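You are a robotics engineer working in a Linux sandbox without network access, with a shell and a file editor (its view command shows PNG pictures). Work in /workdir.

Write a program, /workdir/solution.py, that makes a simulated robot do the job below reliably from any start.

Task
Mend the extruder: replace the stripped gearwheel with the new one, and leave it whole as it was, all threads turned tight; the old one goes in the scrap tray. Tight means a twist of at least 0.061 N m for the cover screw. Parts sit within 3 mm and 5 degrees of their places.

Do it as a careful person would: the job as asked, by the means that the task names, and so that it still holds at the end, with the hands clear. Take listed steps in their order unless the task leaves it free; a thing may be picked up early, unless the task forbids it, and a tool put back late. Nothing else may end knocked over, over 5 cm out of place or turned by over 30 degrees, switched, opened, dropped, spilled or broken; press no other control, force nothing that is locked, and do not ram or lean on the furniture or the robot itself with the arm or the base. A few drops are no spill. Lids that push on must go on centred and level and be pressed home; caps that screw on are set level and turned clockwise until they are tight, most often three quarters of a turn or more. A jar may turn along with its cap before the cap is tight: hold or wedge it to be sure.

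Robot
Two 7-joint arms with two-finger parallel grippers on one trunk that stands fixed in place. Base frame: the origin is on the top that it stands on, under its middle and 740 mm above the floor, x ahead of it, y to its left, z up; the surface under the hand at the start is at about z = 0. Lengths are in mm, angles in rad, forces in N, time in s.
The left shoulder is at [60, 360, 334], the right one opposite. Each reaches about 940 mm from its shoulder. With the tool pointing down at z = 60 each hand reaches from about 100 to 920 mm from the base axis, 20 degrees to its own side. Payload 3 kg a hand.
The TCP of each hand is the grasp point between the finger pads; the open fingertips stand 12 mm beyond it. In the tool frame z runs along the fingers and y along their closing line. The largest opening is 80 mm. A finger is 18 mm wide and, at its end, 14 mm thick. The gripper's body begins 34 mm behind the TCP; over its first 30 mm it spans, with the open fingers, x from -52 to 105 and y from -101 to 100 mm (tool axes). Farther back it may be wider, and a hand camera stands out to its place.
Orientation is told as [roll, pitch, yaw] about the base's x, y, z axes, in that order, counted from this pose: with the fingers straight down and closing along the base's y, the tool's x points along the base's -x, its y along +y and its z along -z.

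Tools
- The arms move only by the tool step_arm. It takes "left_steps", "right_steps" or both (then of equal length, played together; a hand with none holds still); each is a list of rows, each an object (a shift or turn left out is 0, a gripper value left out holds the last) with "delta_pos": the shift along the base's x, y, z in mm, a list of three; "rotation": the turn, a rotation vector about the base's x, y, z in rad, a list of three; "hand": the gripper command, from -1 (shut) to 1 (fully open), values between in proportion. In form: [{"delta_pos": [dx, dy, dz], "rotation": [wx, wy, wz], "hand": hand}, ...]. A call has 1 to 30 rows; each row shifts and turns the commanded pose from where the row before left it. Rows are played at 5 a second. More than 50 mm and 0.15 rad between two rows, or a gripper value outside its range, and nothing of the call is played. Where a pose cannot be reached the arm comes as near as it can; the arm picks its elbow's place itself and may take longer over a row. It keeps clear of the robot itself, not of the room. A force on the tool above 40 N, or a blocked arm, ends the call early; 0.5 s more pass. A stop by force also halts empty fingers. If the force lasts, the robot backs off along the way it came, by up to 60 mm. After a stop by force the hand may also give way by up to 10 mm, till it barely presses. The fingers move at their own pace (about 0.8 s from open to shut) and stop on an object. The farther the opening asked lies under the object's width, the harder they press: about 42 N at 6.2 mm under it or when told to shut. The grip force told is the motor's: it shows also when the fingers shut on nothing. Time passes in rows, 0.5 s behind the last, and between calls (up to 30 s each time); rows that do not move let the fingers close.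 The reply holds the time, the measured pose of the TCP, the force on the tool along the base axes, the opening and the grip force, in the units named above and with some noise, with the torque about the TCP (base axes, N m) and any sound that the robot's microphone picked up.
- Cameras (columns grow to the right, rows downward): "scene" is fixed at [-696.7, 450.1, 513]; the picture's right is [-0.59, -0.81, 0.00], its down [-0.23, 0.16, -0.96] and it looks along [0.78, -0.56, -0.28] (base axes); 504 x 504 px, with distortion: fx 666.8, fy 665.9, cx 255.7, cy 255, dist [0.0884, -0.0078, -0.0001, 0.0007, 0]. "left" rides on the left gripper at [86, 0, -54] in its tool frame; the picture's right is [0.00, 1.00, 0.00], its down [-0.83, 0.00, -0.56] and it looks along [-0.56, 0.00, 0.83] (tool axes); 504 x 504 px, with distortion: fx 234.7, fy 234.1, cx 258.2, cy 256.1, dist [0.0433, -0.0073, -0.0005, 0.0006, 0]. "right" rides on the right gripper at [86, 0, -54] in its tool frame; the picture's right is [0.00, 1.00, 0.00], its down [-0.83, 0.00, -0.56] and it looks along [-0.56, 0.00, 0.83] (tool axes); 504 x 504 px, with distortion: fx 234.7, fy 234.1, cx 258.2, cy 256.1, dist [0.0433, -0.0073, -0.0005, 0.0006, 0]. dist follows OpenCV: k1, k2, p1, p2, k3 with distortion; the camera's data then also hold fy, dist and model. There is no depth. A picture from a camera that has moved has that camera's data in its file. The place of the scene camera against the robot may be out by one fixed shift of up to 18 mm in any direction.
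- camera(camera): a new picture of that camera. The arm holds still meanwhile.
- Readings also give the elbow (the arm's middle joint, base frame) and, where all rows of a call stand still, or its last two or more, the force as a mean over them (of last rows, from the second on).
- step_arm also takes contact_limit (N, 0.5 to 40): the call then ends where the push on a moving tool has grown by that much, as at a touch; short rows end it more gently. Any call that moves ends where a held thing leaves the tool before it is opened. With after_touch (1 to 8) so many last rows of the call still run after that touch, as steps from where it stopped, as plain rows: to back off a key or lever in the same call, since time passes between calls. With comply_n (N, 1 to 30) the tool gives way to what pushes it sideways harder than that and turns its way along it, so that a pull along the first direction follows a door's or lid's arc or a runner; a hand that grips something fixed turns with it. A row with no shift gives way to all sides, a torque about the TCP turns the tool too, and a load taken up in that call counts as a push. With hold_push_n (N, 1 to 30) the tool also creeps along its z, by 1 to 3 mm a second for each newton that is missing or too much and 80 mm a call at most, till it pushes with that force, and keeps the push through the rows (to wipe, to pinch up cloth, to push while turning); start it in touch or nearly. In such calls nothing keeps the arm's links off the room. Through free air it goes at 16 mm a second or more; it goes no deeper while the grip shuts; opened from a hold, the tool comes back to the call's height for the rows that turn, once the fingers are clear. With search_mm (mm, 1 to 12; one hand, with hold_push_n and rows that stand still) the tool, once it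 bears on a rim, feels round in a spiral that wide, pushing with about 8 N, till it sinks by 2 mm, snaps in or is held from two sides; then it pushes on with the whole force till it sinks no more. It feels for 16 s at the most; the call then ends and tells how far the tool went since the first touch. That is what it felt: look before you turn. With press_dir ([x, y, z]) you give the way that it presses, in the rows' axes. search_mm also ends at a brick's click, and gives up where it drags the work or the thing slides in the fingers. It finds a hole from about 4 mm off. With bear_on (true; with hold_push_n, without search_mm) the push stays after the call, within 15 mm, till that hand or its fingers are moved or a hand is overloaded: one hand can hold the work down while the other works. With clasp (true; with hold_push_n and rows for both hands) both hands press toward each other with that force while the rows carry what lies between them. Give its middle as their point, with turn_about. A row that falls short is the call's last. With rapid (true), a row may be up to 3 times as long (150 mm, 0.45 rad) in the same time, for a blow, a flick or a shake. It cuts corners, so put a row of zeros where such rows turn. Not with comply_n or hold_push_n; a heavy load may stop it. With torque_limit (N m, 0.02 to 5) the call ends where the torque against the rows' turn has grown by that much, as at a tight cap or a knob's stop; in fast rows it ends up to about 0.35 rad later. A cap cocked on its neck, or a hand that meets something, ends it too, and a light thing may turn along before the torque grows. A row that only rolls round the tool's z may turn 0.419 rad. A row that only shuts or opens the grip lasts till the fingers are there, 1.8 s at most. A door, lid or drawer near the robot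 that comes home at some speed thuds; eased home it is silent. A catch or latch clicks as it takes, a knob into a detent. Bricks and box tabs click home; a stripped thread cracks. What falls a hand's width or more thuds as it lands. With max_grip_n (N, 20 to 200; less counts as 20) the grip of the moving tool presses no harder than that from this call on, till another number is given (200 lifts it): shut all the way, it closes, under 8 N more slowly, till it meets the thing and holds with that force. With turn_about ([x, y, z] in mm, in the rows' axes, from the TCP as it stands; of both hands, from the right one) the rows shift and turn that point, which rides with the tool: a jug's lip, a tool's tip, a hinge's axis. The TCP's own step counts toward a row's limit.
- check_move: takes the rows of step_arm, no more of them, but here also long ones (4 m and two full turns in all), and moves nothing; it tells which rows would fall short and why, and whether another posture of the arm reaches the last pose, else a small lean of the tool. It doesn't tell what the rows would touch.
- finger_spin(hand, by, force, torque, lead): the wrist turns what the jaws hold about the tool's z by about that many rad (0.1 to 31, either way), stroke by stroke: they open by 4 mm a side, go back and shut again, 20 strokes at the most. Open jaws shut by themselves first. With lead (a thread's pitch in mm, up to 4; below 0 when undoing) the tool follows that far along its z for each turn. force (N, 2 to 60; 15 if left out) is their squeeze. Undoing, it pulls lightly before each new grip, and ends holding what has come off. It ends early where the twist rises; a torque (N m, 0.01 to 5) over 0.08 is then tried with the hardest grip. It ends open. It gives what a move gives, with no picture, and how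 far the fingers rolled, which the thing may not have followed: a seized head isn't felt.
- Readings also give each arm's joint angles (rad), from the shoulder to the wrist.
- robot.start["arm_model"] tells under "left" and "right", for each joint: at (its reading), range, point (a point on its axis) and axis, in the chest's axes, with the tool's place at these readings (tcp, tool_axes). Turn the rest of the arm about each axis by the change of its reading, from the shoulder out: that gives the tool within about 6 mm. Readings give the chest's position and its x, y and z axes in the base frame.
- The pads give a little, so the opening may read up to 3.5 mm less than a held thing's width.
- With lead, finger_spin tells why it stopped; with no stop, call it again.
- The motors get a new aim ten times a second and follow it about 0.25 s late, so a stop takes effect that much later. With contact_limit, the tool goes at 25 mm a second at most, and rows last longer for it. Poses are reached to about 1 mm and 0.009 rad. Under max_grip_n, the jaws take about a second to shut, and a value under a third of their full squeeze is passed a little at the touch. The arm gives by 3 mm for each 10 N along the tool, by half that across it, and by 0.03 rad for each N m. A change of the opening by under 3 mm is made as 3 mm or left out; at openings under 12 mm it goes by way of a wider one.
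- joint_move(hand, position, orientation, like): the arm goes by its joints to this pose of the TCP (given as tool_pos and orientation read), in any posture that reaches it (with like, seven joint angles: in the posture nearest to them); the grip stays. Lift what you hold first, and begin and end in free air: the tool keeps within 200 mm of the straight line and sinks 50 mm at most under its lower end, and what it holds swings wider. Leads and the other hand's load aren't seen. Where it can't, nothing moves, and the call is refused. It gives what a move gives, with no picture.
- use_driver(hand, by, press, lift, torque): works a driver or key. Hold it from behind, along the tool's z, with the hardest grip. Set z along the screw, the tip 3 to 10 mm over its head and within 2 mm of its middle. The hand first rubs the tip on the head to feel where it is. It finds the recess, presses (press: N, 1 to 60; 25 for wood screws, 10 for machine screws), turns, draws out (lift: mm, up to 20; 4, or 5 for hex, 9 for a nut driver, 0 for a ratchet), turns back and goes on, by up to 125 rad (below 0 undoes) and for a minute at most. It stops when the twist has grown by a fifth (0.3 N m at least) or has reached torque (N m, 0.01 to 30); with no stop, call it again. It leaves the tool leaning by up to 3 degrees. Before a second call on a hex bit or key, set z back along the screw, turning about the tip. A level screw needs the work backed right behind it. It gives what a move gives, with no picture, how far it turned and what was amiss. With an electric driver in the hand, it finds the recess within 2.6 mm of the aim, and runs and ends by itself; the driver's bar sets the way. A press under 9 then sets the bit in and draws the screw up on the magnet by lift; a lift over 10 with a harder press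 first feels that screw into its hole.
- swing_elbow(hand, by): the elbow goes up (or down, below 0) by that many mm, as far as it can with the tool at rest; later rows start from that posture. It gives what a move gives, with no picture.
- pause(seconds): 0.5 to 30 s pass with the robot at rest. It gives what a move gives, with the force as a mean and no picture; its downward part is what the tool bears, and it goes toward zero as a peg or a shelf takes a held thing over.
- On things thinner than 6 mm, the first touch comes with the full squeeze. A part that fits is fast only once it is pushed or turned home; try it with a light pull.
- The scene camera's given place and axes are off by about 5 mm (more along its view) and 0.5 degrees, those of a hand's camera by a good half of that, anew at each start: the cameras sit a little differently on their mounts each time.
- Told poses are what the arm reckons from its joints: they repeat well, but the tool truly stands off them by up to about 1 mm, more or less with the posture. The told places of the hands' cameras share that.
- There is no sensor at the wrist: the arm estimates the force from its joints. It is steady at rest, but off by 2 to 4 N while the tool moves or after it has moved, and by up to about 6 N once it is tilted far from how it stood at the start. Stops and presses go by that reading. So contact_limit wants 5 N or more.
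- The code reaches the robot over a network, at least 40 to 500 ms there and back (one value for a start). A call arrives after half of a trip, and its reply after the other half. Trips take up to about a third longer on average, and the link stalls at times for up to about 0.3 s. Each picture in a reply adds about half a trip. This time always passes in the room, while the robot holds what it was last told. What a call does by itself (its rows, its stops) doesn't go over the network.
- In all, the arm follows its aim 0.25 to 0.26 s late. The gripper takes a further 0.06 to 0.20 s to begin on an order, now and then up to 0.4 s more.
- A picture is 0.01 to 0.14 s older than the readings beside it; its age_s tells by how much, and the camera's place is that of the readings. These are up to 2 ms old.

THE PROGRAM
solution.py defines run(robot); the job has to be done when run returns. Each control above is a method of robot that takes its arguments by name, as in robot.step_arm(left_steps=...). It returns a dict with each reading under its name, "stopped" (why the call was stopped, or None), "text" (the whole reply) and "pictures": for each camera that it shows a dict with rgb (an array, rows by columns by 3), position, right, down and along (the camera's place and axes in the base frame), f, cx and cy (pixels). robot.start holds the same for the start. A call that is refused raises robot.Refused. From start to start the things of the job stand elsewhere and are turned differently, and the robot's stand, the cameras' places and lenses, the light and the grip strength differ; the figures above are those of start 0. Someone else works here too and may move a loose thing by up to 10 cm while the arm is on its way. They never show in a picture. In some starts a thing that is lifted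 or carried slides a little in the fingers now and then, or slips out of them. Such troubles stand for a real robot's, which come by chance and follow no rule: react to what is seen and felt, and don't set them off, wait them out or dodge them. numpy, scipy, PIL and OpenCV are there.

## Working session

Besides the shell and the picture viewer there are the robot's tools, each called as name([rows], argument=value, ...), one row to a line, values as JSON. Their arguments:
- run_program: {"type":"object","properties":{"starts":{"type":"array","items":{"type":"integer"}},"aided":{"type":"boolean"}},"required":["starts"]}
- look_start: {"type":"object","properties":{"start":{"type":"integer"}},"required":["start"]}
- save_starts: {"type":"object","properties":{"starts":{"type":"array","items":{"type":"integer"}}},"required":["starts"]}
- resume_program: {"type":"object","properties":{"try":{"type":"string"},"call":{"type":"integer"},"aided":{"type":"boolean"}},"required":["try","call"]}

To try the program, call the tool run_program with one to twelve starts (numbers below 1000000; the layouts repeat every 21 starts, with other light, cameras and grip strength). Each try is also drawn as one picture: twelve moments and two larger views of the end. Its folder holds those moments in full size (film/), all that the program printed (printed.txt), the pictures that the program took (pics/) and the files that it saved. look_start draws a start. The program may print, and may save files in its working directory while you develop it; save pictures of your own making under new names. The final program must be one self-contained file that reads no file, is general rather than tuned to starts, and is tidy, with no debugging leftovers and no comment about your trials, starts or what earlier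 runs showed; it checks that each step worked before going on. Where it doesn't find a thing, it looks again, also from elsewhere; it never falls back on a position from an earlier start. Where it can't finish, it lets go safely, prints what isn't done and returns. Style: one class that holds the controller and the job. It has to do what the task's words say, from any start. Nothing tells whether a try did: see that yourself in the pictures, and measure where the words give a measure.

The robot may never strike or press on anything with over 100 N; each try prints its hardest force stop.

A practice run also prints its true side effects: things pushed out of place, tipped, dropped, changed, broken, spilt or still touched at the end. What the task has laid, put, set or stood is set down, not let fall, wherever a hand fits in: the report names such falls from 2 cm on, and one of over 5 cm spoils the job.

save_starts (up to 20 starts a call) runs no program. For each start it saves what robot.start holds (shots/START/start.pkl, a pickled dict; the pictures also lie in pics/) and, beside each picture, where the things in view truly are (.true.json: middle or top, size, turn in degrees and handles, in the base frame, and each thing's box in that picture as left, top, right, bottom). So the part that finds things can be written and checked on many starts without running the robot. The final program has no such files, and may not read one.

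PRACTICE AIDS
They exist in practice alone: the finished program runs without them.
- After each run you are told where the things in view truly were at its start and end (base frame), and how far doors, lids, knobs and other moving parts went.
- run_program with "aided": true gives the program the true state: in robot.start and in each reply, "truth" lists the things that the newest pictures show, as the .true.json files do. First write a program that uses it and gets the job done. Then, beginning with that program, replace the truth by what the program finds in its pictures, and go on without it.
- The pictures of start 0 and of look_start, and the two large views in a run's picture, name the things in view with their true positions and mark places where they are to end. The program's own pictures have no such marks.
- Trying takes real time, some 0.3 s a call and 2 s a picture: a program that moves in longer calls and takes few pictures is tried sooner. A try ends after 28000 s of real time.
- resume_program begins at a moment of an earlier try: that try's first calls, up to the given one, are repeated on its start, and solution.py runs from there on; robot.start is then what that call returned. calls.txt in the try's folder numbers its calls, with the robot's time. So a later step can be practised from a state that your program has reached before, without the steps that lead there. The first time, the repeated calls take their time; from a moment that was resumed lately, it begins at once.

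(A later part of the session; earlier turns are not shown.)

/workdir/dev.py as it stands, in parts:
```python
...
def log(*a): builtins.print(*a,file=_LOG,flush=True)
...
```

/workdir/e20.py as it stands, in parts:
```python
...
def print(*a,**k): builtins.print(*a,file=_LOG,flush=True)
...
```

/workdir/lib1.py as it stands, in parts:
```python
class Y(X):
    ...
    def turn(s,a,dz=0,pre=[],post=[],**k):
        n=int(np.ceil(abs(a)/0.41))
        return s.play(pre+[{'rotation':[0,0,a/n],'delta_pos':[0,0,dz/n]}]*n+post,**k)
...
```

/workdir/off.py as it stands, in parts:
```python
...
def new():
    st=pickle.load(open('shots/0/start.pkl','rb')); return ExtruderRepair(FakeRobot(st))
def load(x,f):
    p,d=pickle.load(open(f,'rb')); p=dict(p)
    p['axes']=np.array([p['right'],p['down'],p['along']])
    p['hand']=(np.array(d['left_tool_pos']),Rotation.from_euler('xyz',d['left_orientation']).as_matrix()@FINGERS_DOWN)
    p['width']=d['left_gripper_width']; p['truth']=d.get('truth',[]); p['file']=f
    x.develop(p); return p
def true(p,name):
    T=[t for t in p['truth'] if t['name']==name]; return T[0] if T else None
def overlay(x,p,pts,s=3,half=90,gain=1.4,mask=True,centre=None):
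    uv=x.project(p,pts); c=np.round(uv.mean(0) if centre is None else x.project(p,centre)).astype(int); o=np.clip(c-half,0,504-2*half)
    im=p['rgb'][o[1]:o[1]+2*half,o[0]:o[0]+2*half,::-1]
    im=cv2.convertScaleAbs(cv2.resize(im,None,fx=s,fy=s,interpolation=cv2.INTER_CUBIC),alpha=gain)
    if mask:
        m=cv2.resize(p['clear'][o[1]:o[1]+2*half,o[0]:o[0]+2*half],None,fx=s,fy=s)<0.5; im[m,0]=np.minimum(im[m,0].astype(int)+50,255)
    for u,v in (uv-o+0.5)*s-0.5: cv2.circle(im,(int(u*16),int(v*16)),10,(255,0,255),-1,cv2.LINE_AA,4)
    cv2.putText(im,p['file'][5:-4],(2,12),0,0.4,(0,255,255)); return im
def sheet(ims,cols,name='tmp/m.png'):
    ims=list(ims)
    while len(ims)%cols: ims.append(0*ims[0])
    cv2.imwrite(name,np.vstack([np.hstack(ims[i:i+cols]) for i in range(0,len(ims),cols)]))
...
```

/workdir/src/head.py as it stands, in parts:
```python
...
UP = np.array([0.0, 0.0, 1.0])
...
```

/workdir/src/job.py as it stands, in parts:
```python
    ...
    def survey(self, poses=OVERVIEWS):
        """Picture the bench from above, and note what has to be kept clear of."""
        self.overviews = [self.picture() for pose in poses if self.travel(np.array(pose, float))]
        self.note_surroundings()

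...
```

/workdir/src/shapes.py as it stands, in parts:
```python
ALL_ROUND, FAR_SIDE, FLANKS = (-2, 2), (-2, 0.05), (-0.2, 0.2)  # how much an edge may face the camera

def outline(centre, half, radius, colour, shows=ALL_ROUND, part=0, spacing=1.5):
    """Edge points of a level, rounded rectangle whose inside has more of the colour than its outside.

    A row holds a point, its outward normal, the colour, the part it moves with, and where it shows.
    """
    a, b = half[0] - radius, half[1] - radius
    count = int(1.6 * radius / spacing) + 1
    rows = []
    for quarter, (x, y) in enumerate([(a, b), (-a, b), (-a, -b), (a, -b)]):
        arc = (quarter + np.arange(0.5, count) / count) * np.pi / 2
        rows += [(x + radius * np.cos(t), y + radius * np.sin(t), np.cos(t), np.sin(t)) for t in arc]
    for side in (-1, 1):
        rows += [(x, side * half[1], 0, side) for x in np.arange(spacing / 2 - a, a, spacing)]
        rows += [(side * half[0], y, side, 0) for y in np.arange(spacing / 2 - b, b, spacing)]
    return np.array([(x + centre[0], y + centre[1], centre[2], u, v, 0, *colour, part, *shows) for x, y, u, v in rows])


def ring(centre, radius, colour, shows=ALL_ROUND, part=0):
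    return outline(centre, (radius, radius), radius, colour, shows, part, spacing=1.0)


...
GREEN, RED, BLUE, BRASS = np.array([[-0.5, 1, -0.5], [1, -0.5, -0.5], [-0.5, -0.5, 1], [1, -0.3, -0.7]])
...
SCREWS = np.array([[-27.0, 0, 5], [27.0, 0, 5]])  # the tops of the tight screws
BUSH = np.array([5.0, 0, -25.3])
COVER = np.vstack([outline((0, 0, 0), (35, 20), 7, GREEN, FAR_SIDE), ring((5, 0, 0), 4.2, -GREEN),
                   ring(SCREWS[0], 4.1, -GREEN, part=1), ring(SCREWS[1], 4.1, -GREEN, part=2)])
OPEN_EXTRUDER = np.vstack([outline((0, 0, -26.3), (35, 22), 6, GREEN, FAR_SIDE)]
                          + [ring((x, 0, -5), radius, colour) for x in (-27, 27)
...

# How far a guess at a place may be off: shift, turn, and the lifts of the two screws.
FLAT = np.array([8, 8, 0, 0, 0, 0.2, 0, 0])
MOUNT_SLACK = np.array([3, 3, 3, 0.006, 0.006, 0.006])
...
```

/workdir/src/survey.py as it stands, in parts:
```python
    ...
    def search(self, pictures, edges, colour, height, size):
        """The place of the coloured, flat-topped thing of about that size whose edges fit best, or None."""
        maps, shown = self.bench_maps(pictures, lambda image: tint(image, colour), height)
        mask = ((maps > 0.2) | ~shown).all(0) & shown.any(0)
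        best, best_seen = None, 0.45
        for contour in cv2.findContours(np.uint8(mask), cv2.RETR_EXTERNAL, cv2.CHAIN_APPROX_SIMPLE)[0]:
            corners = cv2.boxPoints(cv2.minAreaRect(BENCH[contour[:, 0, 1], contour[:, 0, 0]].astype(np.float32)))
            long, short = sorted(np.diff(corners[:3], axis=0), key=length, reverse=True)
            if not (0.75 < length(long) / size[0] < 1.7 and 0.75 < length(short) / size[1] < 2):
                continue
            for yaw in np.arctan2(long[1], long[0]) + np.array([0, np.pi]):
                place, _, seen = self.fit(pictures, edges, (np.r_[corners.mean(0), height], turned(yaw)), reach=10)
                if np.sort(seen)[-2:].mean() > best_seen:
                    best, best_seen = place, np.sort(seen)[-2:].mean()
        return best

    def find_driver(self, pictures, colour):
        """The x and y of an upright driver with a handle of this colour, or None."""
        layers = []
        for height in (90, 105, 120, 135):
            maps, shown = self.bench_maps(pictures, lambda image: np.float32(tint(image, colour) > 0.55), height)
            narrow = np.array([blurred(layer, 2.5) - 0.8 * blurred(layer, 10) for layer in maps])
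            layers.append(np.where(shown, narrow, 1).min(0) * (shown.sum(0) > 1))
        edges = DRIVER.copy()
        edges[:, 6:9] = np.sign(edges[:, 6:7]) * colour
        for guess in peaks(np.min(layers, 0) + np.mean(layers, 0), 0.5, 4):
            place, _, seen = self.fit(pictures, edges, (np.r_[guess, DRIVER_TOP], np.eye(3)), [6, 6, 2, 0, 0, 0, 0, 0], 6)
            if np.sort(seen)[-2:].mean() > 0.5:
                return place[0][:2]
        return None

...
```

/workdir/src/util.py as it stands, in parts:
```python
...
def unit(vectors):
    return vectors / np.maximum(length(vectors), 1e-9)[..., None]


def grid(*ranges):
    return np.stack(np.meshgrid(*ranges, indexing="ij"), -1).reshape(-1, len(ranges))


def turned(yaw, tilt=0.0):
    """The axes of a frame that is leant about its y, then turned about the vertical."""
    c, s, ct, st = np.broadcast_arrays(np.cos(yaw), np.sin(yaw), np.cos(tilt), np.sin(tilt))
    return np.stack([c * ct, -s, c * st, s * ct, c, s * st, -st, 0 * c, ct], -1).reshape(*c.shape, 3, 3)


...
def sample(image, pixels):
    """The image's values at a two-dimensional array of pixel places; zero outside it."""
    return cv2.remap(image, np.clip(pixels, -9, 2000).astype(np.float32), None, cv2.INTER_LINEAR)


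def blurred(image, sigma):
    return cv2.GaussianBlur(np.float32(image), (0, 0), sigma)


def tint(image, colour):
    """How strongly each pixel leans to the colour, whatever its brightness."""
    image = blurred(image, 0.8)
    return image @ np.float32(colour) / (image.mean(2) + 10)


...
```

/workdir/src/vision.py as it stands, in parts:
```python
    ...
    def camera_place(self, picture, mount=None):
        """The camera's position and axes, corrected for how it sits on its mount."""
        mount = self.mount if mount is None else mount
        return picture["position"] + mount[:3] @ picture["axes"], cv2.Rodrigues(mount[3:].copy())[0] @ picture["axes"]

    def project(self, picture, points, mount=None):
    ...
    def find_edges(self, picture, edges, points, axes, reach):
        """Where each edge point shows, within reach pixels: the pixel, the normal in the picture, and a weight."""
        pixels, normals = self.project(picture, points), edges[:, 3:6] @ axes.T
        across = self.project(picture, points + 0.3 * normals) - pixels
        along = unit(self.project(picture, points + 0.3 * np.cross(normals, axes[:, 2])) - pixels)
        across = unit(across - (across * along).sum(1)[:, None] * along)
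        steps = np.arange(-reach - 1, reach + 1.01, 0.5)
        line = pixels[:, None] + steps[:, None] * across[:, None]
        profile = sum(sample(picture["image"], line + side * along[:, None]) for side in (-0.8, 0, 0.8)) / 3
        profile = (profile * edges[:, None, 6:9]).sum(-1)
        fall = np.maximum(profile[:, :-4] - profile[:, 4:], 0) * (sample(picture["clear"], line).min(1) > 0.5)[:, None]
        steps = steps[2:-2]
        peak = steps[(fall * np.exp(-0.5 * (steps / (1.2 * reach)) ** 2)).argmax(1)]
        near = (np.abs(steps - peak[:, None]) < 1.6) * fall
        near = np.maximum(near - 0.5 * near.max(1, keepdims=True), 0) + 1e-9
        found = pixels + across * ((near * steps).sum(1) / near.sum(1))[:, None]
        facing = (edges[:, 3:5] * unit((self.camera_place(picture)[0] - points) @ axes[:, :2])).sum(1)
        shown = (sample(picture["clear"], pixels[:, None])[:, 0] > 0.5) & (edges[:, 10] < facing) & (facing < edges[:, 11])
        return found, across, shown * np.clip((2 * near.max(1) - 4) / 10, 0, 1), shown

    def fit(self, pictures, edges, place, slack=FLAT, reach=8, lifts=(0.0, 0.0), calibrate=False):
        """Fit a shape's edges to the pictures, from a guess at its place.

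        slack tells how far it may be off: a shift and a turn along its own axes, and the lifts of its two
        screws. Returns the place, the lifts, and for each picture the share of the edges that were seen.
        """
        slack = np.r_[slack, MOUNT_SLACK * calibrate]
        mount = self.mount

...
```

View /workdir/tmp/m.png

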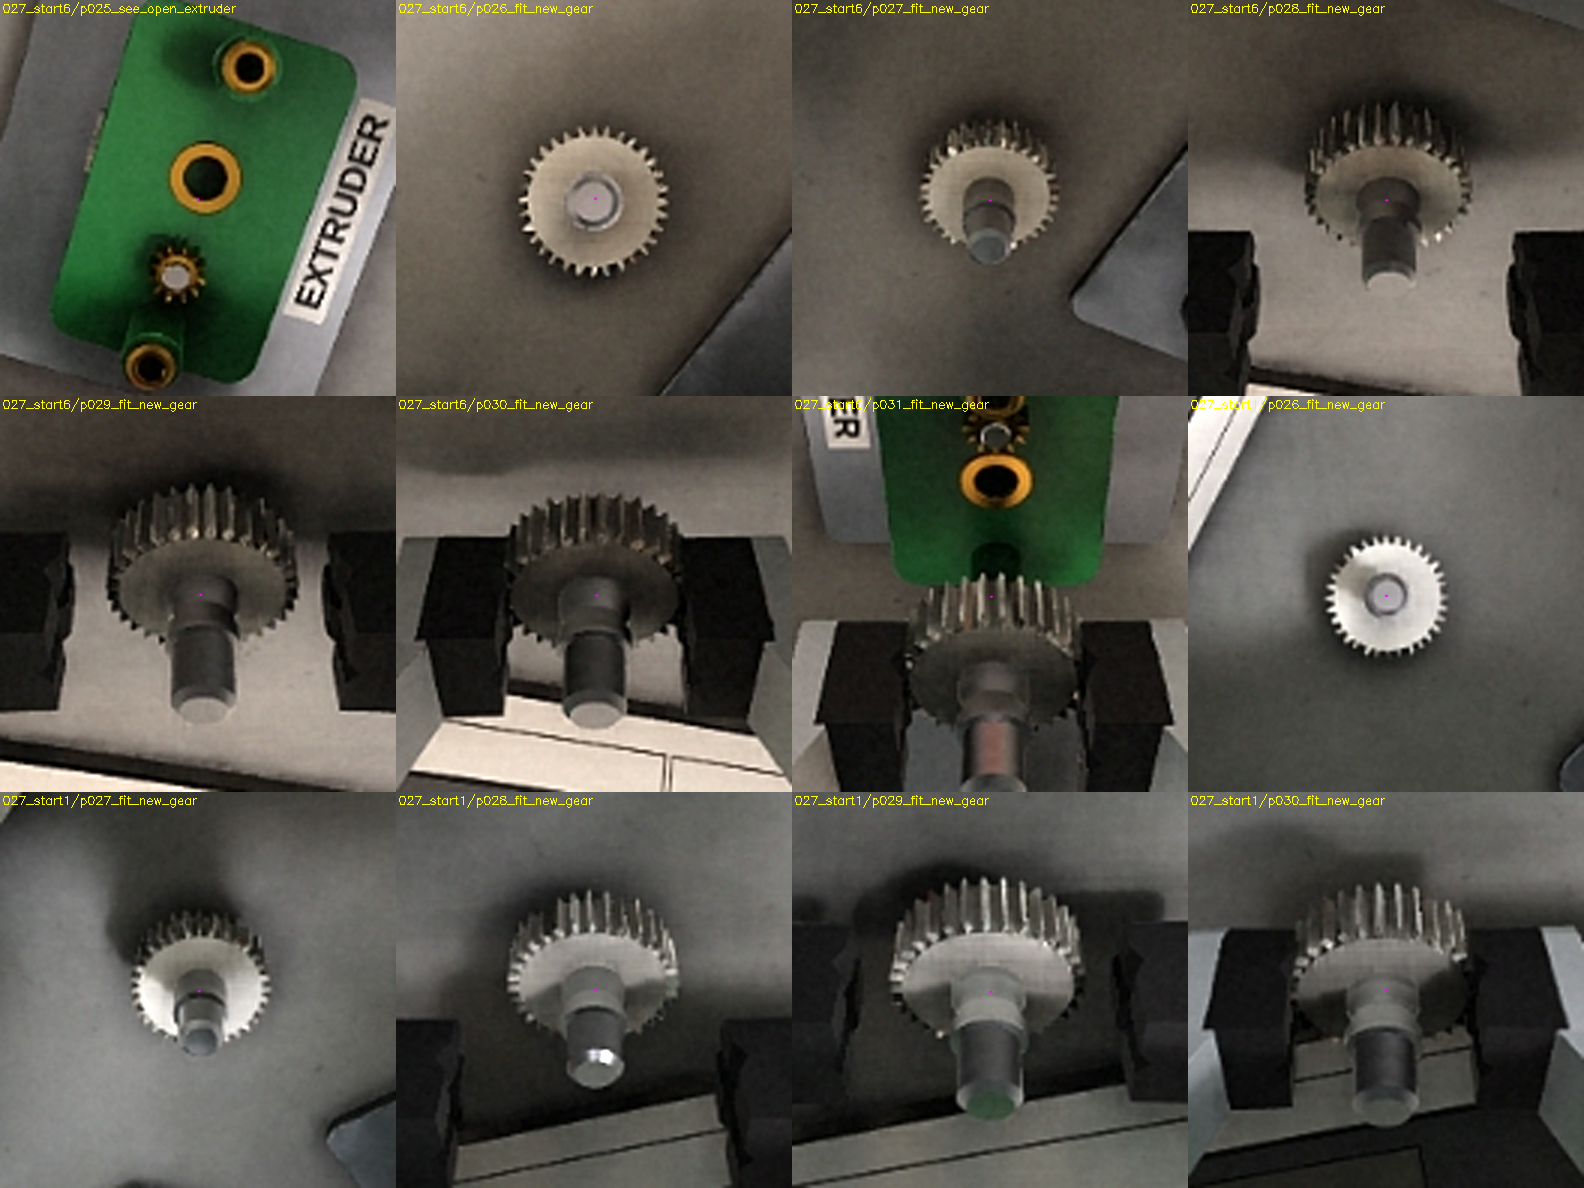

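```bash
cd /workdir; ls runs/008_start* -d; ls runs/008_start3 2>/dev/null; for r in 016 017 018 019; do echo $r $(ls runs/${r}_start6/*.pkl 2>/dev/null | xargs -n1 basename | tr '\n' ' '); done; ls runs | sed -n '/^02[0-3]/p' | tr '\n' ' '; ls runs/022_start27 runs/021_start27 2>/dev/null
cat > tmp/a3.py <<'EOF'
exec(open('off.py').read())
x=new()
ims=[]
for R,n in (('runs/027_start6/',26),('runs/027_start1/',26)):
    fs=sorted(glob.glob(R+'p0*.pkl')); x.balance=None; load(x,fs[0])
    f=fs[n-1]; p=load(x,f); d=pickle.load(open(f,'rb'))[1]; x.mount=d['mount']
    c=np.array(true(p,'gearwheel')['centre']); g=np.log(p['image'].mean(2)+15)
    th=np.arange(240)*2*np.pi/240; circ=np.c_[np.cos(th),np.sin(th),0*th]
    off=grid(np.arange(-2,2,.05),np.arange(-2,2,.05),[0]); cs=np.r_[c[:2],15]+off
    v=sample(g,x.project(p,cs[:,None]+12.1*circ)); h=np.abs(v@np.exp(30j*th))/240
    c=cs[h.argmax()]; print(c,h.max(), np.angle((v@np.exp(30j*th))[h.argmax()])/30*57.3, true(p,'gearwheel')['yaw'])
    rs=np.arange(9,15,.25)
    v=sample(g,x.project(p,c+rs[:,None,None]*circ)); print(np.c_[rs,np.abs(v@np.exp(30j*th))/240,v.mean(1)].T)
    G=grid(np.arange(-16,16,.05),np.arange(-16,16,.05),[0]).reshape(640,640,3)
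    ims.append(np.uint8(np.clip(cv2.remap(p['image'],np.float32(x.project(p,c+G)),None,cv2.INTER_CUBIC)*1.3,0,255))[...,::-1])
sheet(ims,2)
EOF
python3 tmp/a3.py
```

```text
runs/008_start21
runs/008_start23
runs/008_start24
runs/008_start26
runs/008_start28
runs/008_start30
runs/008_start34
runs/008_start35
runs/008_start36
runs/008_start37
runs/008_start38
runs/008_start40
016 gripped.pkl pre.pkl scene_up.pkl up100.pkl up115.pkl up84.pkl up90.pkl
017 cov1.pkl down.pkl in1.pkl in2.pkl in3.pkl in4.pkl in5.pkl open.pkl parked.pkl
018 a0.pkl a1.pkl a2.pkl a3.pkl a4.pkl a5.pkl a6.pkl a7.pkl a8.pkl
019 a0.pkl a1.pkl a2.pkl a3.pkl a4.pkl a5.pkl a6.pkl a7.pkl
020_start6 021_start6 022_start6 023_start25 023_start26 023_start27 023_start29 023_start31 023_start32 023_start33 023_start39 [ 317.6 -355.6   15. ] 0.1606244518756855 -0.6927104570783863 18.0
[[ 9.    9.25  9.5   9.75 10.   10.25 10.5  10.75 11.   11.25 11.5  11.75 12.   12.25 12.5  12.75 13.   13.25 13.5  13.75 14.   14.25 14.5  14.75]
 [ 0.    0.    0.    0.    0.    0.    0.    0.    0.02  0.06  0.1   0.13  0.16  0.15  0.11  0.06  0.02  0.01  0.03  0.03  0.02  0.01  0.01  0.01]
 [ 4.62  4.63  4.64  4.65  4.66  4.67  4.68  4.68  4.64  4.56  4.47  4.38  4.32  4.27  4.21  4.11  4.03  3.97  3.94  3.92  3.91  3.89  3.89  3.89]]
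[ 337.25 -281.     15.  ] 0.13701217486313694 4.7492071892699785 -37.0
[[ 9.    9.25  9.5   9.75 10.   10.25 10.5  10.75 11.   11.25 11.5  11.75 12.   12.25 12.5  12.75 13.   13.25 13.5  13.75 14.   14.25 14.5  14.75]
 [ 0.    0.    0.    0.    0.    0.    0.    0.01  0.03  0.05  0.08  0.11  0.13  0.14  0.12  0.09  0.06  0.02  0.    0.02  0.02  0.02  0.01  0.01]
 [ 4.96  4.97  4.98  4.98  4.99  5.    5.    4.97  4.93  4.87  4.78  4.68  4.58  4.48  4.36  4.25  4.15  4.09  4.04  4.01  3.99  3.97  3.96  3.96]]
```

```bash
cd /workdir; cat > tmp/a4.py <<'EOF'
exec(open('off.py').read())
x=new()
ims=[]
def wire(x,p,o,a,rings,s=8,half=50,gain=1.8):
    u=unit(np.cross(a,[0.3,1,0.1])); w=np.cross(a,u); th=np.arange(0,360,10)/57.3
    pts=np.vstack([o+z*a+r*(np.cos(th)[:,None]*u+np.sin(th)[:,None]*w) for r,z in rings])
    return overlay(x,p,pts,s=s,half=half,gain=gain,mask=False,centre=o+16*a)
for R,n,o in (('runs/027_start6/',29,[318,-356.8,0]),('runs/027_start1/',29,[337,-282,0])):
    fs=sorted(glob.glob(R+'p0*.pkl')); x.balance=None; load(x,fs[0])
    f=fs[n-1]; p=load(x,f); d=pickle.load(open(f,'rb'))[1]; x.mount=d['mount']
    ims.append(wire(x,p,np.array(o,float),UP,[(11,15),(13,7),(4.5,15),(4.5,23),(3.75,30.3),(3,31)]))
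sheet(ims,2)
EOF
python3 tmp/a4.py
```

```text
(no output)
```

View /workdir/tmp/m.png

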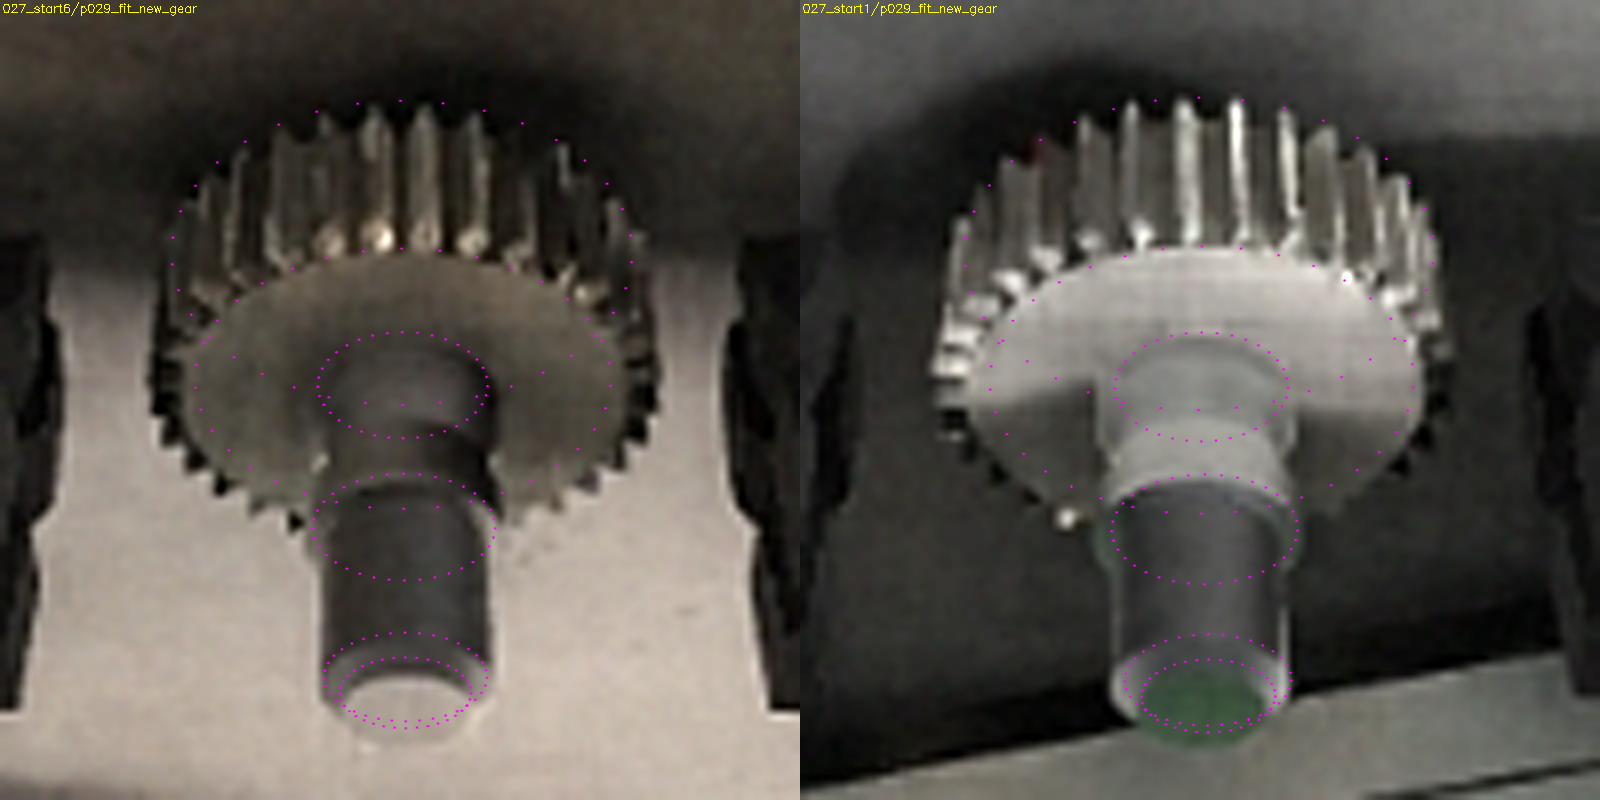

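```bash
cd /workdir; cat > tmp/gs.py <<'EOF'
RADIAL, AROUND, AXIAL = np.eye(3)
def marks(radii, angles, heights, line, facing, weight):
    spots = grid(radii, np.radians(angles), heights)
    return np.c_[spots, np.tile([*line, *facing, weight / len(spots)], (len(spots), 1))]
NEAR, FAR, ROUND, SIDES = np.arange(-70, 71, 14), np.arange(100, 261, 16), np.arange(0, 360, 15), [-90, 90]
def gear_marks(P):
    g=lambda k,d: P.get(k,d)
    return np.vstack([
    marks([12.4], NEAR, [7.6,9.3,11,12.7,14.4], AXIAL, (1, 0), g('flank',1.0)),
    marks([13], NEAR, [5.8], AXIAL, (1, 0), -g('under',0.6)),
    marks([12.1], ROUND, [15], RADIAL, (0, 1), g('teeth',1.0)),
    marks([10.4], ROUND, [15], RADIAL, (0, 1), -g('in',1.0)),
    marks([13.9], FAR, [15], RADIAL, (0, 1), -g('out',0.3)),
    marks([11.3], ROUND, [15], AROUND, (0, 1), g('root',1.0)),
    marks([10.2], ROUND, [15], AROUND, (0, 1), -g('root',1.0)),
    marks([4], SIDES, np.arange(24,31.1,1), AXIAL, (0, 0), g('shaft',0.6)),
    marks([5.2], SIDES, np.arange(26,31.1,1), AXIAL, (0, 0), -g('shaft',0.6)/2),
    marks([2.8], SIDES, np.arange(26,31.1,1), AXIAL, (0, 0), -g('shaft',0.6)/2),
    marks([3], ROUND, [32], AROUND, (0, 1), g('end',0.5)),
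    marks([1.5], ROUND[::2], [32], AROUND, (0, 1), -g('end',0.5)),
    marks([5], SIDES, np.arange(16,23.1,1), AXIAL, (0, 0), g('collar',0.3)),
    marks([6.3], SIDES, np.arange(16,23.1,1), AXIAL, (0, 0), -g('collar',0.3)),
    ])
def line_maps(picture, sigma, eps=0.02):
    shade = np.log(blurred(picture["image"].mean(2), 0.5) + 12)
    gx, gy = cv2.Sobel(shade, -1, 1, 0, scale=1/8), cv2.Sobel(shade, -1, 0, 1, scale=1/8)
    maps = np.dstack([gx * gx, 2 * gx * gy, gy * gy])
    maps /= (0.5*(gx*gx+gy*gy) + 0.5*blurred(gx * gx + gy * gy, 2) + eps ** 2)[..., None]
    return blurred(maps, sigma)
def gear_score(x, pictures, maps, M, origins, axes):
    total = 0
    r, t, z = M[:, :3].T
    for picture, lines in zip(pictures, maps):
        view = unit(x.camera_place(picture)[0] - origins - 15 * axes)
        rise = (view * axes).sum(1)[:, None]
        front = unit(view - rise * axes); level=np.sqrt(1-rise**2)
        frames = np.stack([front, np.cross(axes, front), axes], 1)
        radial = np.c_[np.cos(t), np.sin(t), 0 * t]; around = np.c_[-np.sin(t), np.cos(t), 0*t]
        points = origins[:, None] + (r[:, None] * radial + z[:, None] * UP) @ frames
        way = (M[:, 3:4] * radial + M[:, 4:5] * around + M[:, 5:6] * UP) @ frames
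        pixels = x.project(picture, points)
        along = x.project(picture, points + 0.3 * way) - pixels
        u, v = np.moveaxis(unit(along), -1, 0)
        found = sample(lines, pixels)
        edge = found[..., 0] * v * v - found[..., 1] * u * v + found[..., 2] * u * u
        facing = M[:, 6] * np.cos(t) * level + M[:, 7] * rise + (1-np.abs(M[:,6:8]).sum(1))*level
        total = total + (edge * (3 * facing).clip(0, 1) * M[:, 8]).sum(1)
    return total / len(pictures)
def fit_gear(x, pictures, M, origin, axis, slack, frame=np.eye(3), sig=(2.0,1.3,0.8,0.5), prior=0.02, rng=np.random.default_rng(0), n=300):
    # slack: shift along frame axes (3), turn about frame x,y (2)
    slack=np.array(slack,float); best=np.zeros((1,5)); spread=1.0
    def posed(c):
        c=c*slack
        ax=Rotation.from_rotvec(c[:,3:]@frame[:,:2].T).apply(axis)
        return origin+15*axis+c[:,:3]@frame.T-15*ax, ax
    for s in sig:
        maps=[line_maps(p,s) for p in pictures]
        for _ in range(4):
            c=np.vstack([best,best[rng.integers(len(best),size=n)]+rng.normal(0,spread,(n,5))])
            sc=gear_score(x,pictures,maps,M,*posed(c))-prior*(c**2).sum(1)
            best=c[np.argsort(-sc)[:10]]; spread*=0.78
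    o,a=posed(best[:1]); return o[0],a[0],sc.max()
EOF
cat > tmp/a5.py <<'EOF'
exec(open('off.py').read()); exec(open('tmp/gs.py').read())
x=new(); M=gear_marks({})
for R,ns in (('runs/027_start6/',(26,27,28,29,30,31)),('runs/027_start1/',(26,27,28,29,30))):
  fs=sorted(glob.glob(R+'p0*.pkl')); x.balance=None; load(x,fs[0])
  for n in ns:
    f=fs[n-1]; p=load(x,f); d=pickle.load(open(f,'rb'))[1]; x.mount=d['mount']
    o=np.array(true(p,'gearwheel')['centre'])-16*UP; o[2]=max(o[2],0)
    t0=time.time()
    a=fit_gear(x,[p],M,o,UP,[2,2,0,0,0])
    fr=turned(d['yaw'])
    b=fit_gear(x,[p],M,o,UP,[2,2,2,0,0.15],fr)
    print(n,o,'flat',a[0]-o,round(a[2],2),'free',(b[0]-o)@fr,np.degrees(b[1]@fr)[0].round(1),round(b[2],2),'tool',(a[0]-p['hand'][0])@fr,round(time.time()-t0,1))
EOF
python3 tmp/a5.py
```

```text
26 [ 318. -357.    0.] flat [-0.03  0.59  0.  ] 1.19 free [ 0.51 -0.45  4.21] -0.3 1.66 tool [-39.78  -0.64 -47.  ] 1.1
27 [ 318. -357.    0.] flat [ 0.12 -0.25  0.  ] 1.57 free [-1.25 -0.19  3.03] -2.6 1.89 tool [ -9.64  -0.87 -72.8 ] 1.1
28 [ 318. -357.    0.] flat [-0.11  0.28  0.  ] 1.84 free [0.5  0.21 0.63] -2.6 1.96 tool [ -0.39   0.9  -38.2 ] 0.9
29 [ 318. -357.    0.] flat [0.08 0.31 0.  ] 1.51 free [1.4  0.27 0.32] -3.5 1.76 tool [ -0.14   0.5  -20.8 ] 0.8
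30 [ 318. -357.   17.] flat [1.25 0.19 0.  ] 1.6 free [-2.   -0.24 -0.14] 7.6 1.79 tool [  1.02  -0.55 -21.3 ] 0.8
31 [ 253. -210.   81.] flat [ 0.53 -1.38  0.  ] 1.21 free [0.76 0.41 1.66] -3.3 1.4 tool [  1.28   0.24 -22.1 ] 0.8
26 [ 337. -282.    0.] flat [-0.12  0.26  0.  ] 1.07 free [0.46 0.07 3.39] -0.1 1.31 tool [-41.29  -0.98 -77.9 ] 0.7
27 [ 337. -282.    0.] flat [-0.27 -0.06  0.  ] 1.6 free [-0.73  0.18  3.32] -2.6 1.97 tool [-10.22  -0.82 -72.7 ] 0.8
28 [ 337. -282.    0.] flat [-0.27 -0.38  0.  ] 1.77 free [ 0.28 -0.41  1.03] -3.3 1.97 tool [ -0.04  -0.09 -38.1 ] 0.8
29 [ 337. -282.    0.] flat [-0.28 -0.04  0.  ] 1.37 free [ 1.46 -0.26  0.58] -5.3 1.62 tool [ -0.16  -0.09 -20.4 ] 0.8
30 [ 337. -282.   17.] flat [ 1.44 -0.71  0.  ] 1.64 free [-0.79 -0.27 -0.19] 5.6 1.76 tool [  1.46  -0.19 -21.2 ] 0.8
```

```bash
cd /workdir; ls runs/008_start21; python3 - <<'EOF'
import re
s=open('src/vision.py').read()
s=s.replace('''        profile = (profile * edges[:, None, 6:9]).sum(-1)
''','''        profile = (profile * edges[:, None, 6:9]).sum(-1) * 70 / (profile.mean((1, 2))[:, None] + 15)
''')
s=s.replace("(edges[:, 10] < facing) & (facing < edges[:, 11])","(edges[:, 9] < facing) & (facing < edges[:, 10])")
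a=s.index("    def fit(self")
s=s[:a]+'''    def fit(self, pictures, edges, place, slack=FLAT, reach=8, calibrate=False):
        """Fit a shape's edges to the pictures, from a guess at its place.

        slack tells how far the guess may be off, as a shift and a turn along its own axes.
        Returns the place, and for each picture the share of the edges that were seen.
        """
        slack = np.r_[slack, MOUNT_SLACK * calibrate]
        mount = self.mount

        def posed(change):
            change = change * slack
            origin, axes = place[0] + place[1] @ change[:3], place[1] @ cv2.Rodrigues(change[3:6].copy())[0]
            return edges[:, :3] @ axes.T + origin, origin, axes, mount + change[6:]

        def misses(change):
            points, _, _, trial_mount = posed(change)
            return [((self.project(picture, points, trial_mount) - pixels) * across).sum(1)
                    for picture, (pixels, across, _, _) in zip(pictures, found)]

        change = np.zeros(len(slack))
        for pixels_off in [reach] * 2 + [r for r in (6, 4, 3) if r < reach] + [2, 2]:
            points, _, axes, self.mount = posed(change)
            found = [self.find_edges(picture, edges, points, axes, pixels_off) for picture in pictures]
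            weights = np.concatenate([weight for _, _, weight, _ in found])
            for _ in range(3):
                miss = np.concatenate(misses(change))
                slopes = np.stack([(np.concatenate(misses(change + 1e-3 * step)) - miss) / 1e-3 if free else 0 * miss
                                   for step, free in zip(np.eye(len(slack)), slack)], 1)
                weighed = slopes.T * weights / (1 + (miss / (0.25 * pixels_off)) ** 2)
                change = change - np.linalg.solve(weighed @ slopes + np.eye(len(slack)), weighed @ miss + change)
        _, origin, axes, self.mount = posed(change)
        seen = [((np.abs(miss) < 0.9) * weight).sum() / max(shown.sum(), 40)
                for miss, (_, _, weight, shown) in zip(misses(change), found)]
        return (origin, axes), np.array(seen)

    def screw_lifts(self, pictures, place):
        """How far each screw stands above its seat in the cover, by where the far rim of its head shows."""
        lifts = np.arange(-1, 9, 0.1)
        scores = 0
        for picture in pictures:
            green = tint(picture["image"], GREEN)
            tops = (SCREWS[:, None] + lifts[:, None] * UP) @ place[1].T + place[0]
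            away = place[0] - self.camera_place(picture)[0]
            arc = turned(np.arctan2(away[1], away[0]) + np.linspace(-1, 1, 9))[:, :, 0]
            inside, outside = (sample(green, self.project(picture, tops.reshape(-1, 1, 3) + radius * arc)) for radius in (3.5, 4.7))
            scores = scores + (outside - inside).mean(1).reshape(2, -1)
        return lifts[scores.argmax(1)]
'''
open('src/vision.py','w').write(s)
s=open('src/shapes.py').read()
s=s.replace("shows=ALL_ROUND, part=0, spacing=1.5","shows=ALL_ROUND, spacing=1.5").replace("the colour, the part it moves with, and where it shows","the colour, and where it shows").replace("*colour, part, *shows","*colour, *shows").replace("shows=ALL_ROUND, part=0):","shows=ALL_ROUND):").replace("colour, shows, part, spacing=1.0","colour, shows, spacing=1.0")
s=s.replace('''COVER = np.vstack([outline((0, 0, 0), (35, 20), 7, GREEN, FAR_SIDE), ring((5, 0, 0), 4.2, -GREEN),
                   ring(SCREWS[0], 4.1, -GREEN, part=1), ring(SCREWS[1], 4.1, -GREEN, part=2)])
''','''

def cover_edges(lifts=(0, 0)):
    return np.vstack([outline((0, 0, 0), (35, 20), 7, GREEN, FAR_SIDE), ring((5, 0, 0), 4.2, -GREEN)]
                     + [ring(top + lift * UP, 4.1, -GREEN, FAR_SIDE if lift > 1 else ALL_ROUND) for top, lift in zip(SCREWS, lifts)])


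COVER = cover_edges()
''')
s=s.replace("# How far a guess at a place may be off: shift, turn, and the lifts of the two screws.\nFLAT = np.array([8, 8, 0, 0, 0, 0.2, 0, 0])","# How far a guess at a place may be off: a shift and a turn.\nFLAT = np.array([8, 8, 0, 0, 0, 0.2])")
open('src/shapes.py','w').write(s)
s=open('src/survey.py').read()
s=s.replace("place, _, seen = self.fit","place, seen = self.fit").replace("[6, 6, 2, 0, 0, 0, 0, 0]","[6, 6, 2, 0, 0, 0]")
open('src/survey.py','w').write(s)
EOF
cat > tmp/a6.py <<'EOF'
exec(open('off.py').read())
x=new()
for R in sorted(glob.glob('runs/027_*/')):
  fs=sorted(glob.glob(R+'p0*.pkl')); x.balance=None; load(x,fs[0]); x.mount=pickle.load(open(fs[-1],'rb'))[1]['mount']
  for f in fs:
    if 'screws' in f or 'grip_cover' in f or 'find_ex' in f:
        p=load(x,f); d=pickle.load(open(f,'rb'))[1]
        T=sorted([t['centre'] for t in p['truth'] if t['name']=='cover screw'],key=lambda c:-c[1]); L=[4.4*(c[2]>77) for c in T]
        if len(L)<2: continue
        pl=d['extruder']
        pl,seen=x.fit([p],cover_edges(L),pl); pl2,s2=x.fit([p],cover_edges(L),(pl[0]+[0,30,0],pl[1]))
        print(f[9:22],round(d['yaw'],1),L,pl[0][:2],seen,s2,x.screw_lifts([p],pl))
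EOF
python3 tmp/a6.py | awk 'NR%2==0 || /4\.4/'
```

```text
calls.txt
ex.pkl
ex.png
film
film.png
gear.pkl
gear.png
over1.pkl
over1.png
over2.pkl
over2.png
pics
printed.txt
solution.py
start1/p005_f -4.6 [0.0, 0.0] [ 252.95 -155.18] [0.71] [0.18] [8.9 0.4]
start1/p007_f -1.6 [0.0, 0.0] [ 253.   -155.56] [0.85] [0.33] [ 0.3 -0.7]
start1/p009_f -0.4 [0.0, 0.0] [ 252.97 -155.55] [0.97] [0.24] [1.7 0.6]
start1/p011_s 0.2 [4.4, 0.0] [ 253.1 -155.1] [0.94] [0.14] [5.  0.4]
start1/p012_s -4.7 [4.4, 0.0] [ 253.31 -155.11] [0.37] [0.13] [8.8 0.4]
start1/p013_s 0.4 [4.4, 4.4] [ 253.59 -155.45] [0.69] [0.17] [2.  4.7]
start1/p017_g -1.6 [4.4, 4.4] [ 253.3  -155.63] [0.81] [0.28] [4.7 5.1]
start21/p004_ -3.2 [0.0, 0.0] [ 253.29 -305.29] [0.9] [0.15] [1.8 1.5]
start21/p006_ -3.0 [0.0, 0.0] [ 253.46 -305.34] [0.71] [0.12] [0.8 0.8]
start21/p008_ 0.0 [0.0, 0.0] [ 253.27 -305.32] [0.77] [0.2] [1.  1.1]
start21/p010_ -4.8 [0.0, 0.0] [ 253.26 -305.1 ] [0.65] [0.21] [ 6.3 -0.4]
start21/p012_ -4.6 [0.0, 0.0] [ 253.32 -305.2 ] [0.59] [0.17] [8.9 0.2]
start21/p013_ 0.1 [4.4, 0.0] [ 253.55 -305.11] [0.73] [0.13] [5.3 0.8]
start21/p014_ 0.2 [4.4, 0.0] [ 253.54 -305.04] [0.89] [0.28] [5.7 1.6]
start21/p015_ -4.0 [4.4, 0.0] [ 253.71 -305.09] [0.57] [0.26] [7.9 0.5]
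start21/p016_ -4.0 [4.4, 0.0] [ 253.57 -304.78] [0.8] [0.29] [5.  1.6]
start21/p017_ -4.0 [4.4, 0.0] [ 253.71 -304.72] [0.78] [0.22] [0.7 0.6]
start21/p018_ -2.0 [4.4, 4.4] [ 254.07 -305.74] [0.71] [0.17] [5.2 3.6]
start21/p019_ -1.8 [4.4, 4.4] [ 254.2  -305.73] [0.82] [0.28] [7.3 2.5]
start21/p023_ -1.6 [4.4, 4.4] [ 254.07 -306.12] [0.74] [0.29] [4.7 3.5]
start28/p005_ -4.6 [0.0, 0.0] [ 253.14 -154.69] [0.67] [0.16] [6.5 0.5]
start28/p007_ -1.6 [0.0, 0.0] [ 253.32 -154.87] [0.76] [0.3] [ 0.4 -1. ]
start28/p009_ -0.4 [0.0, 0.0] [ 253.47 -155.  ] [0.99] [0.24] [1.8 0.9]
start28/p011_ 0.2 [4.4, 0.0] [ 253.34 -154.87] [0.91] [0.12] [5.  0.5]
start28/p012_ -4.7 [4.4, 0.0] [ 253.2  -154.03] [0.37] [0.2] [7.5 0.3]
start28/p013_ -4.4 [4.4, 0.0] [ 253.54 -154.49] [0.79] [0.29] [-1.   1.5]
start28/p014_ 0.3 [4.4, 4.4] [ 253.97 -155.23] [0.78] [0.18] [2.4 4.9]
start28/p018_ -1.5 [4.4, 4.4] [ 253.99 -155.66] [0.83] [0.3] [4.7 2.7]
start6/p005_f -4.6 [0.0, 0.0] [ 253.37 -205.03] [0.67] [0.09] [8.1 0.2]
start6/p007_f -1.6 [0.0, 0.0] [ 253.33 -204.71] [0.86] [0.33] [ 0.2 -0.5]
start6/p009_f -0.4 [0.0, 0.0] [ 253.27 -204.95] [1.] [0.24] [0.7 0.7]
start6/p011_s 0.2 [4.4, 0.0] [ 253.49 -204.7 ] [0.93] [0.13] [5.  0.4]
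start6/p012_s -4.8 [4.4, 0.0] [ 253.6  -204.53] [0.44] [0.15] [8.  0.4]
start6/p013_s 0.3 [4.4, 4.4] [ 253.39 -204.72] [0.75] [0.16] [1.9 4.8]
start6/p017_g -1.6 [4.4, 4.4] [ 253.39 -204.87] [0.84] [0.25] [4.6 8. ]
```

```bash
cd /workdir; cat > tmp/a7.py <<'EOF'
exec(open('off.py').read()); exec(open('tmp/gs.py').read())
x=new(); M=gear_marks({}); D=[]
for R,ns in (('runs/027_start6/',(26,27,28,29)),('runs/027_start1/',(26,27,28,29))):
  fs=sorted(glob.glob(R+'p0*.pkl')); x.balance=None; load(x,fs[0])
  for n in ns:
    f=fs[n-1]; p=load(x,f); d=pickle.load(open(f,'rb'))[1]; x.mount=d['mount']
    o=np.array(true(p,'gearwheel')['centre'])-16*UP
    a=fit_gear(x,[p],M,o,UP,[2,2,0,0,0]); D.append((p,x.mount,a[0],line_maps(p,0.5)))
def scan(name,f,vals):
    out=[]
    for p,m,o,maps in D:
        x.mount=m; s=[gear_score(x,[p],[maps],f(v),o[None],UP[None])[0] for v in vals]; out.append(s)
    out=np.array(out); print(name,'best',vals[out.argmax(1)],'\n',np.c_[vals,out.mean(0)].T)
scan('root',lambda v:marks([v],ROUND,[15],AROUND,(0,1),1),np.arange(10,14.1,.25))
scan('teeth',lambda v:marks([v],ROUND,[15],RADIAL,(0,1),1),np.arange(10,14.6,.25))
scan('flank z',lambda v:marks([12.5],NEAR,[v],AXIAL,(1,0),1),np.arange(3,20,1.))
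scan('shaft r',lambda v:marks([v],SIDES,np.arange(24,31.1),AXIAL,(0,0),1),np.arange(2,6.1,.25))
scan('collar r',lambda v:marks([v],SIDES,np.arange(16,23.1),AXIAL,(0,0),1),np.arange(3,7.1,.25))
scan('end z',lambda v:marks([3],ROUND,[v],AROUND,(0,1),1),np.arange(29,34.1,.33))
scan('end r',lambda v:marks([v],ROUND,[32],AROUND,(0,1),1),np.arange(1,5.1,.25))
scan('collar z',lambda v:marks([4.2],NEAR,[v],AROUND,(1,0),1),np.arange(13,33,1.))
EOF
python3 tmp/a7.py
```

```text
root best [11.75 12.   13.5  13.5  12.25 12.   13.5  11.5 ] 
 [[10.   10.25 10.5  10.75 11.   11.25 11.5  11.75 12.   12.25 12.5  12.75 13.   13.25 13.5  13.75 14.  ]
 [ 0.14  0.15  0.17  0.22  0.28  0.38  0.47  0.53  0.55  0.53  0.49  0.45  0.43  0.44  0.44  0.4   0.34]]
teeth best [12.75 12.75 12.5  13.   13.   13.   12.25 13.  ] 
 [[10.   10.25 10.5  10.75 11.   11.25 11.5  11.75 12.   12.25 12.5  12.75 13.   13.25 13.5  13.75 14.   14.25 14.5 ]
 [ 0.14  0.13  0.13  0.14  0.15  0.18  0.22  0.29  0.37  0.44  0.49  0.51  0.5   0.46  0.4   0.34  0.29  0.24  0.21]]
flank z best [17.  8.  9.  8. 19.  7. 12.  8.] 
 [[ 3.    4.    5.    6.    7.    8.    9.   10.   11.   12.   13.   14.   15.   16.   17.   18.   19.  ]
 [ 0.14  0.15  0.19  0.29  0.42  0.47  0.42  0.4   0.41  0.42  0.37  0.36  0.37  0.34  0.23  0.18  0.17]]
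shaft r best [4.75 4.75 4.   4.   2.75 4.   4.   4.  ] 
 [[2.   2.25 2.5  2.75 3.   3.25 3.5  3.75 4.   4.25 4.5  4.75 5.   5.25 5.5  5.75 6.  ]
 [0.24 0.27 0.28 0.27 0.27 0.35 0.5  0.64 0.68 0.58 0.43 0.32 0.24 0.18 0.12 0.1  0.11]]
collar r best [5.25 5.   5.   4.25 3.   4.75 4.75 4.75] 
 [[3.   3.25 3.5  3.75 4.   4.25 4.5  4.75 5.   5.25 5.5  5.75 6.   6.25 6.5  6.75 7.  ]
 [0.28 0.31 0.34 0.38 0.43 0.49 0.58 0.63 0.61 0.5  0.36 0.23 0.15 0.13 0.12 0.15 0.17]]
end z best [29.99 31.97 31.64 31.64 31.97 32.3  31.97 31.64] 
 [[29.   29.33 29.66 29.99 30.32 30.65 30.98 31.31 31.64 31.97 32.3  32.63 32.96 33.29 33.62 33.95]
 [ 0.51  0.53  0.55  0.53  0.49  0.47  0.51  0.65  0.78  0.77  0.64  0.52  0.44  0.4   0.38  0.37]]
end r best [3.   3.   3.25 3.   4.5  3.   3.   2.75] 
 [[1.   1.25 1.5  1.75 2.   2.25 2.5  2.75 3.   3.25 3.5  3.75 4.   4.25 4.5  4.75 5.  ]
 [0.1  0.1  0.11 0.15 0.24 0.4  0.59 0.74 0.77 0.69 0.58 0.5  0.45 0.41 0.38 0.36 0.33]]
collar z best [27. 14. 15. 23. 32. 14. 15. 23.] 
 [[13.   14.   15.   16.   17.   18.   19.   20.   21.   22.   23.   24.   25.   26.   27.   28.   29.   30.   31.   32.  ]
 [ 0.39  0.58  0.66  0.32  0.2   0.15  0.23  0.4   0.23  0.35  0.59  0.38  0.29  0.19  0.15  0.16  0.18  0.25  0.46  0.28]]
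```

```bash
cd /workdir; cat > tmp/a8.py <<'EOF'
exec(open('off.py').read()); exec(open('tmp/gs.py').read())
x=new(); ims=[]
for R,n in (('runs/027_start6/',26),('runs/027_start1/',26)):
    fs=sorted(glob.glob(R+'p0*.pkl')); x.balance=None; load(x,fs[0])
    f=fs[n-1]; p=load(x,f); d=pickle.load(open(f,'rb'))[1]; x.mount=d['mount']
    print(true(p,'gearwheel'))
    c=np.array(true(p,'gearwheel')['centre']); g=np.log(p['image'].mean(2)+15)
    th=np.arange(240)*2*np.pi/240; circ=np.c_[np.cos(th),np.sin(th),0*th]
    off=grid(np.arange(-2,2,.05),np.arange(-2,2,.05),[0]); cs=np.r_[c[:2],15]+off
    for r in (12.1,12.75):
      v=sample(g,x.project(p,cs[:,None]+r*circ))
      for k in (28,29,30,31,32):
        h=np.abs(v@np.exp(1j*k*th))/240; print(r,k,cs[h.argmax()],h.max().round(2),end=' | ')
      print()
EOF
python3 tmp/a8.py
```

```text
{'name': 'gearwheel', 'centre': [318.0, -357.0, 16.0], 'size': [26.0, 26.0, 31.0], 'yaw': 18.0, 'tilt': 0, 'foot_top_z': [0.0, 31.0]}
12.1 28 [ 316.   -356.85   15.  ] 0.09 | 12.1 29 [ 317.6  -355.15   15.  ] 0.13 | 12.1 30 [ 317.6 -355.6   15. ] 0.16 | 12.1 31 [ 317.55 -356.1    15.  ] 0.17 | 12.1 32 [ 318.   -356.45   15.  ] 0.21 | 
12.75 28 [ 317.35 -356.6    15.  ] 0.06 | 12.75 29 [ 316.35 -355.35   15.  ] 0.08 | 12.75 30 [ 317.   -355.75   15.  ] 0.11 | 12.75 31 [ 317.35 -356.3    15.  ] 0.17 | 12.75 32 [ 318.   -356.45   15.  ] 0.26 | 
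{'name': 'gearwheel', 'centre': [337.0, -282.0, 16.0], 'size': [26.0, 26.0, 31.0], 'yaw': -37.0, 'tilt': 0, 'foot_top_z': [0.0, 31.0]}
12.1 28 [ 338.55 -282.4    15.  ] 0.09 | 12.1 29 [ 337.5 -280.7   15. ] 0.12 | 12.1 30 [ 337.25 -281.     15.  ] 0.14 | 12.1 31 [ 336.95 -281.25   15.  ] 0.13 | 12.1 32 [ 336.65 -281.8    15.  ] 0.14 | 
12.75 28 [ 338.95 -282.85   15.  ] 0.05 | 12.75 29 [ 338.5  -281.65   15.  ] 0.07 | 12.75 30 [ 337.75 -281.5    15.  ] 0.1 | 12.75 31 [ 337.05 -281.4    15.  ] 0.16 | 12.75 32 [ 336.6 -281.8   15. ] 0.23 | 
```

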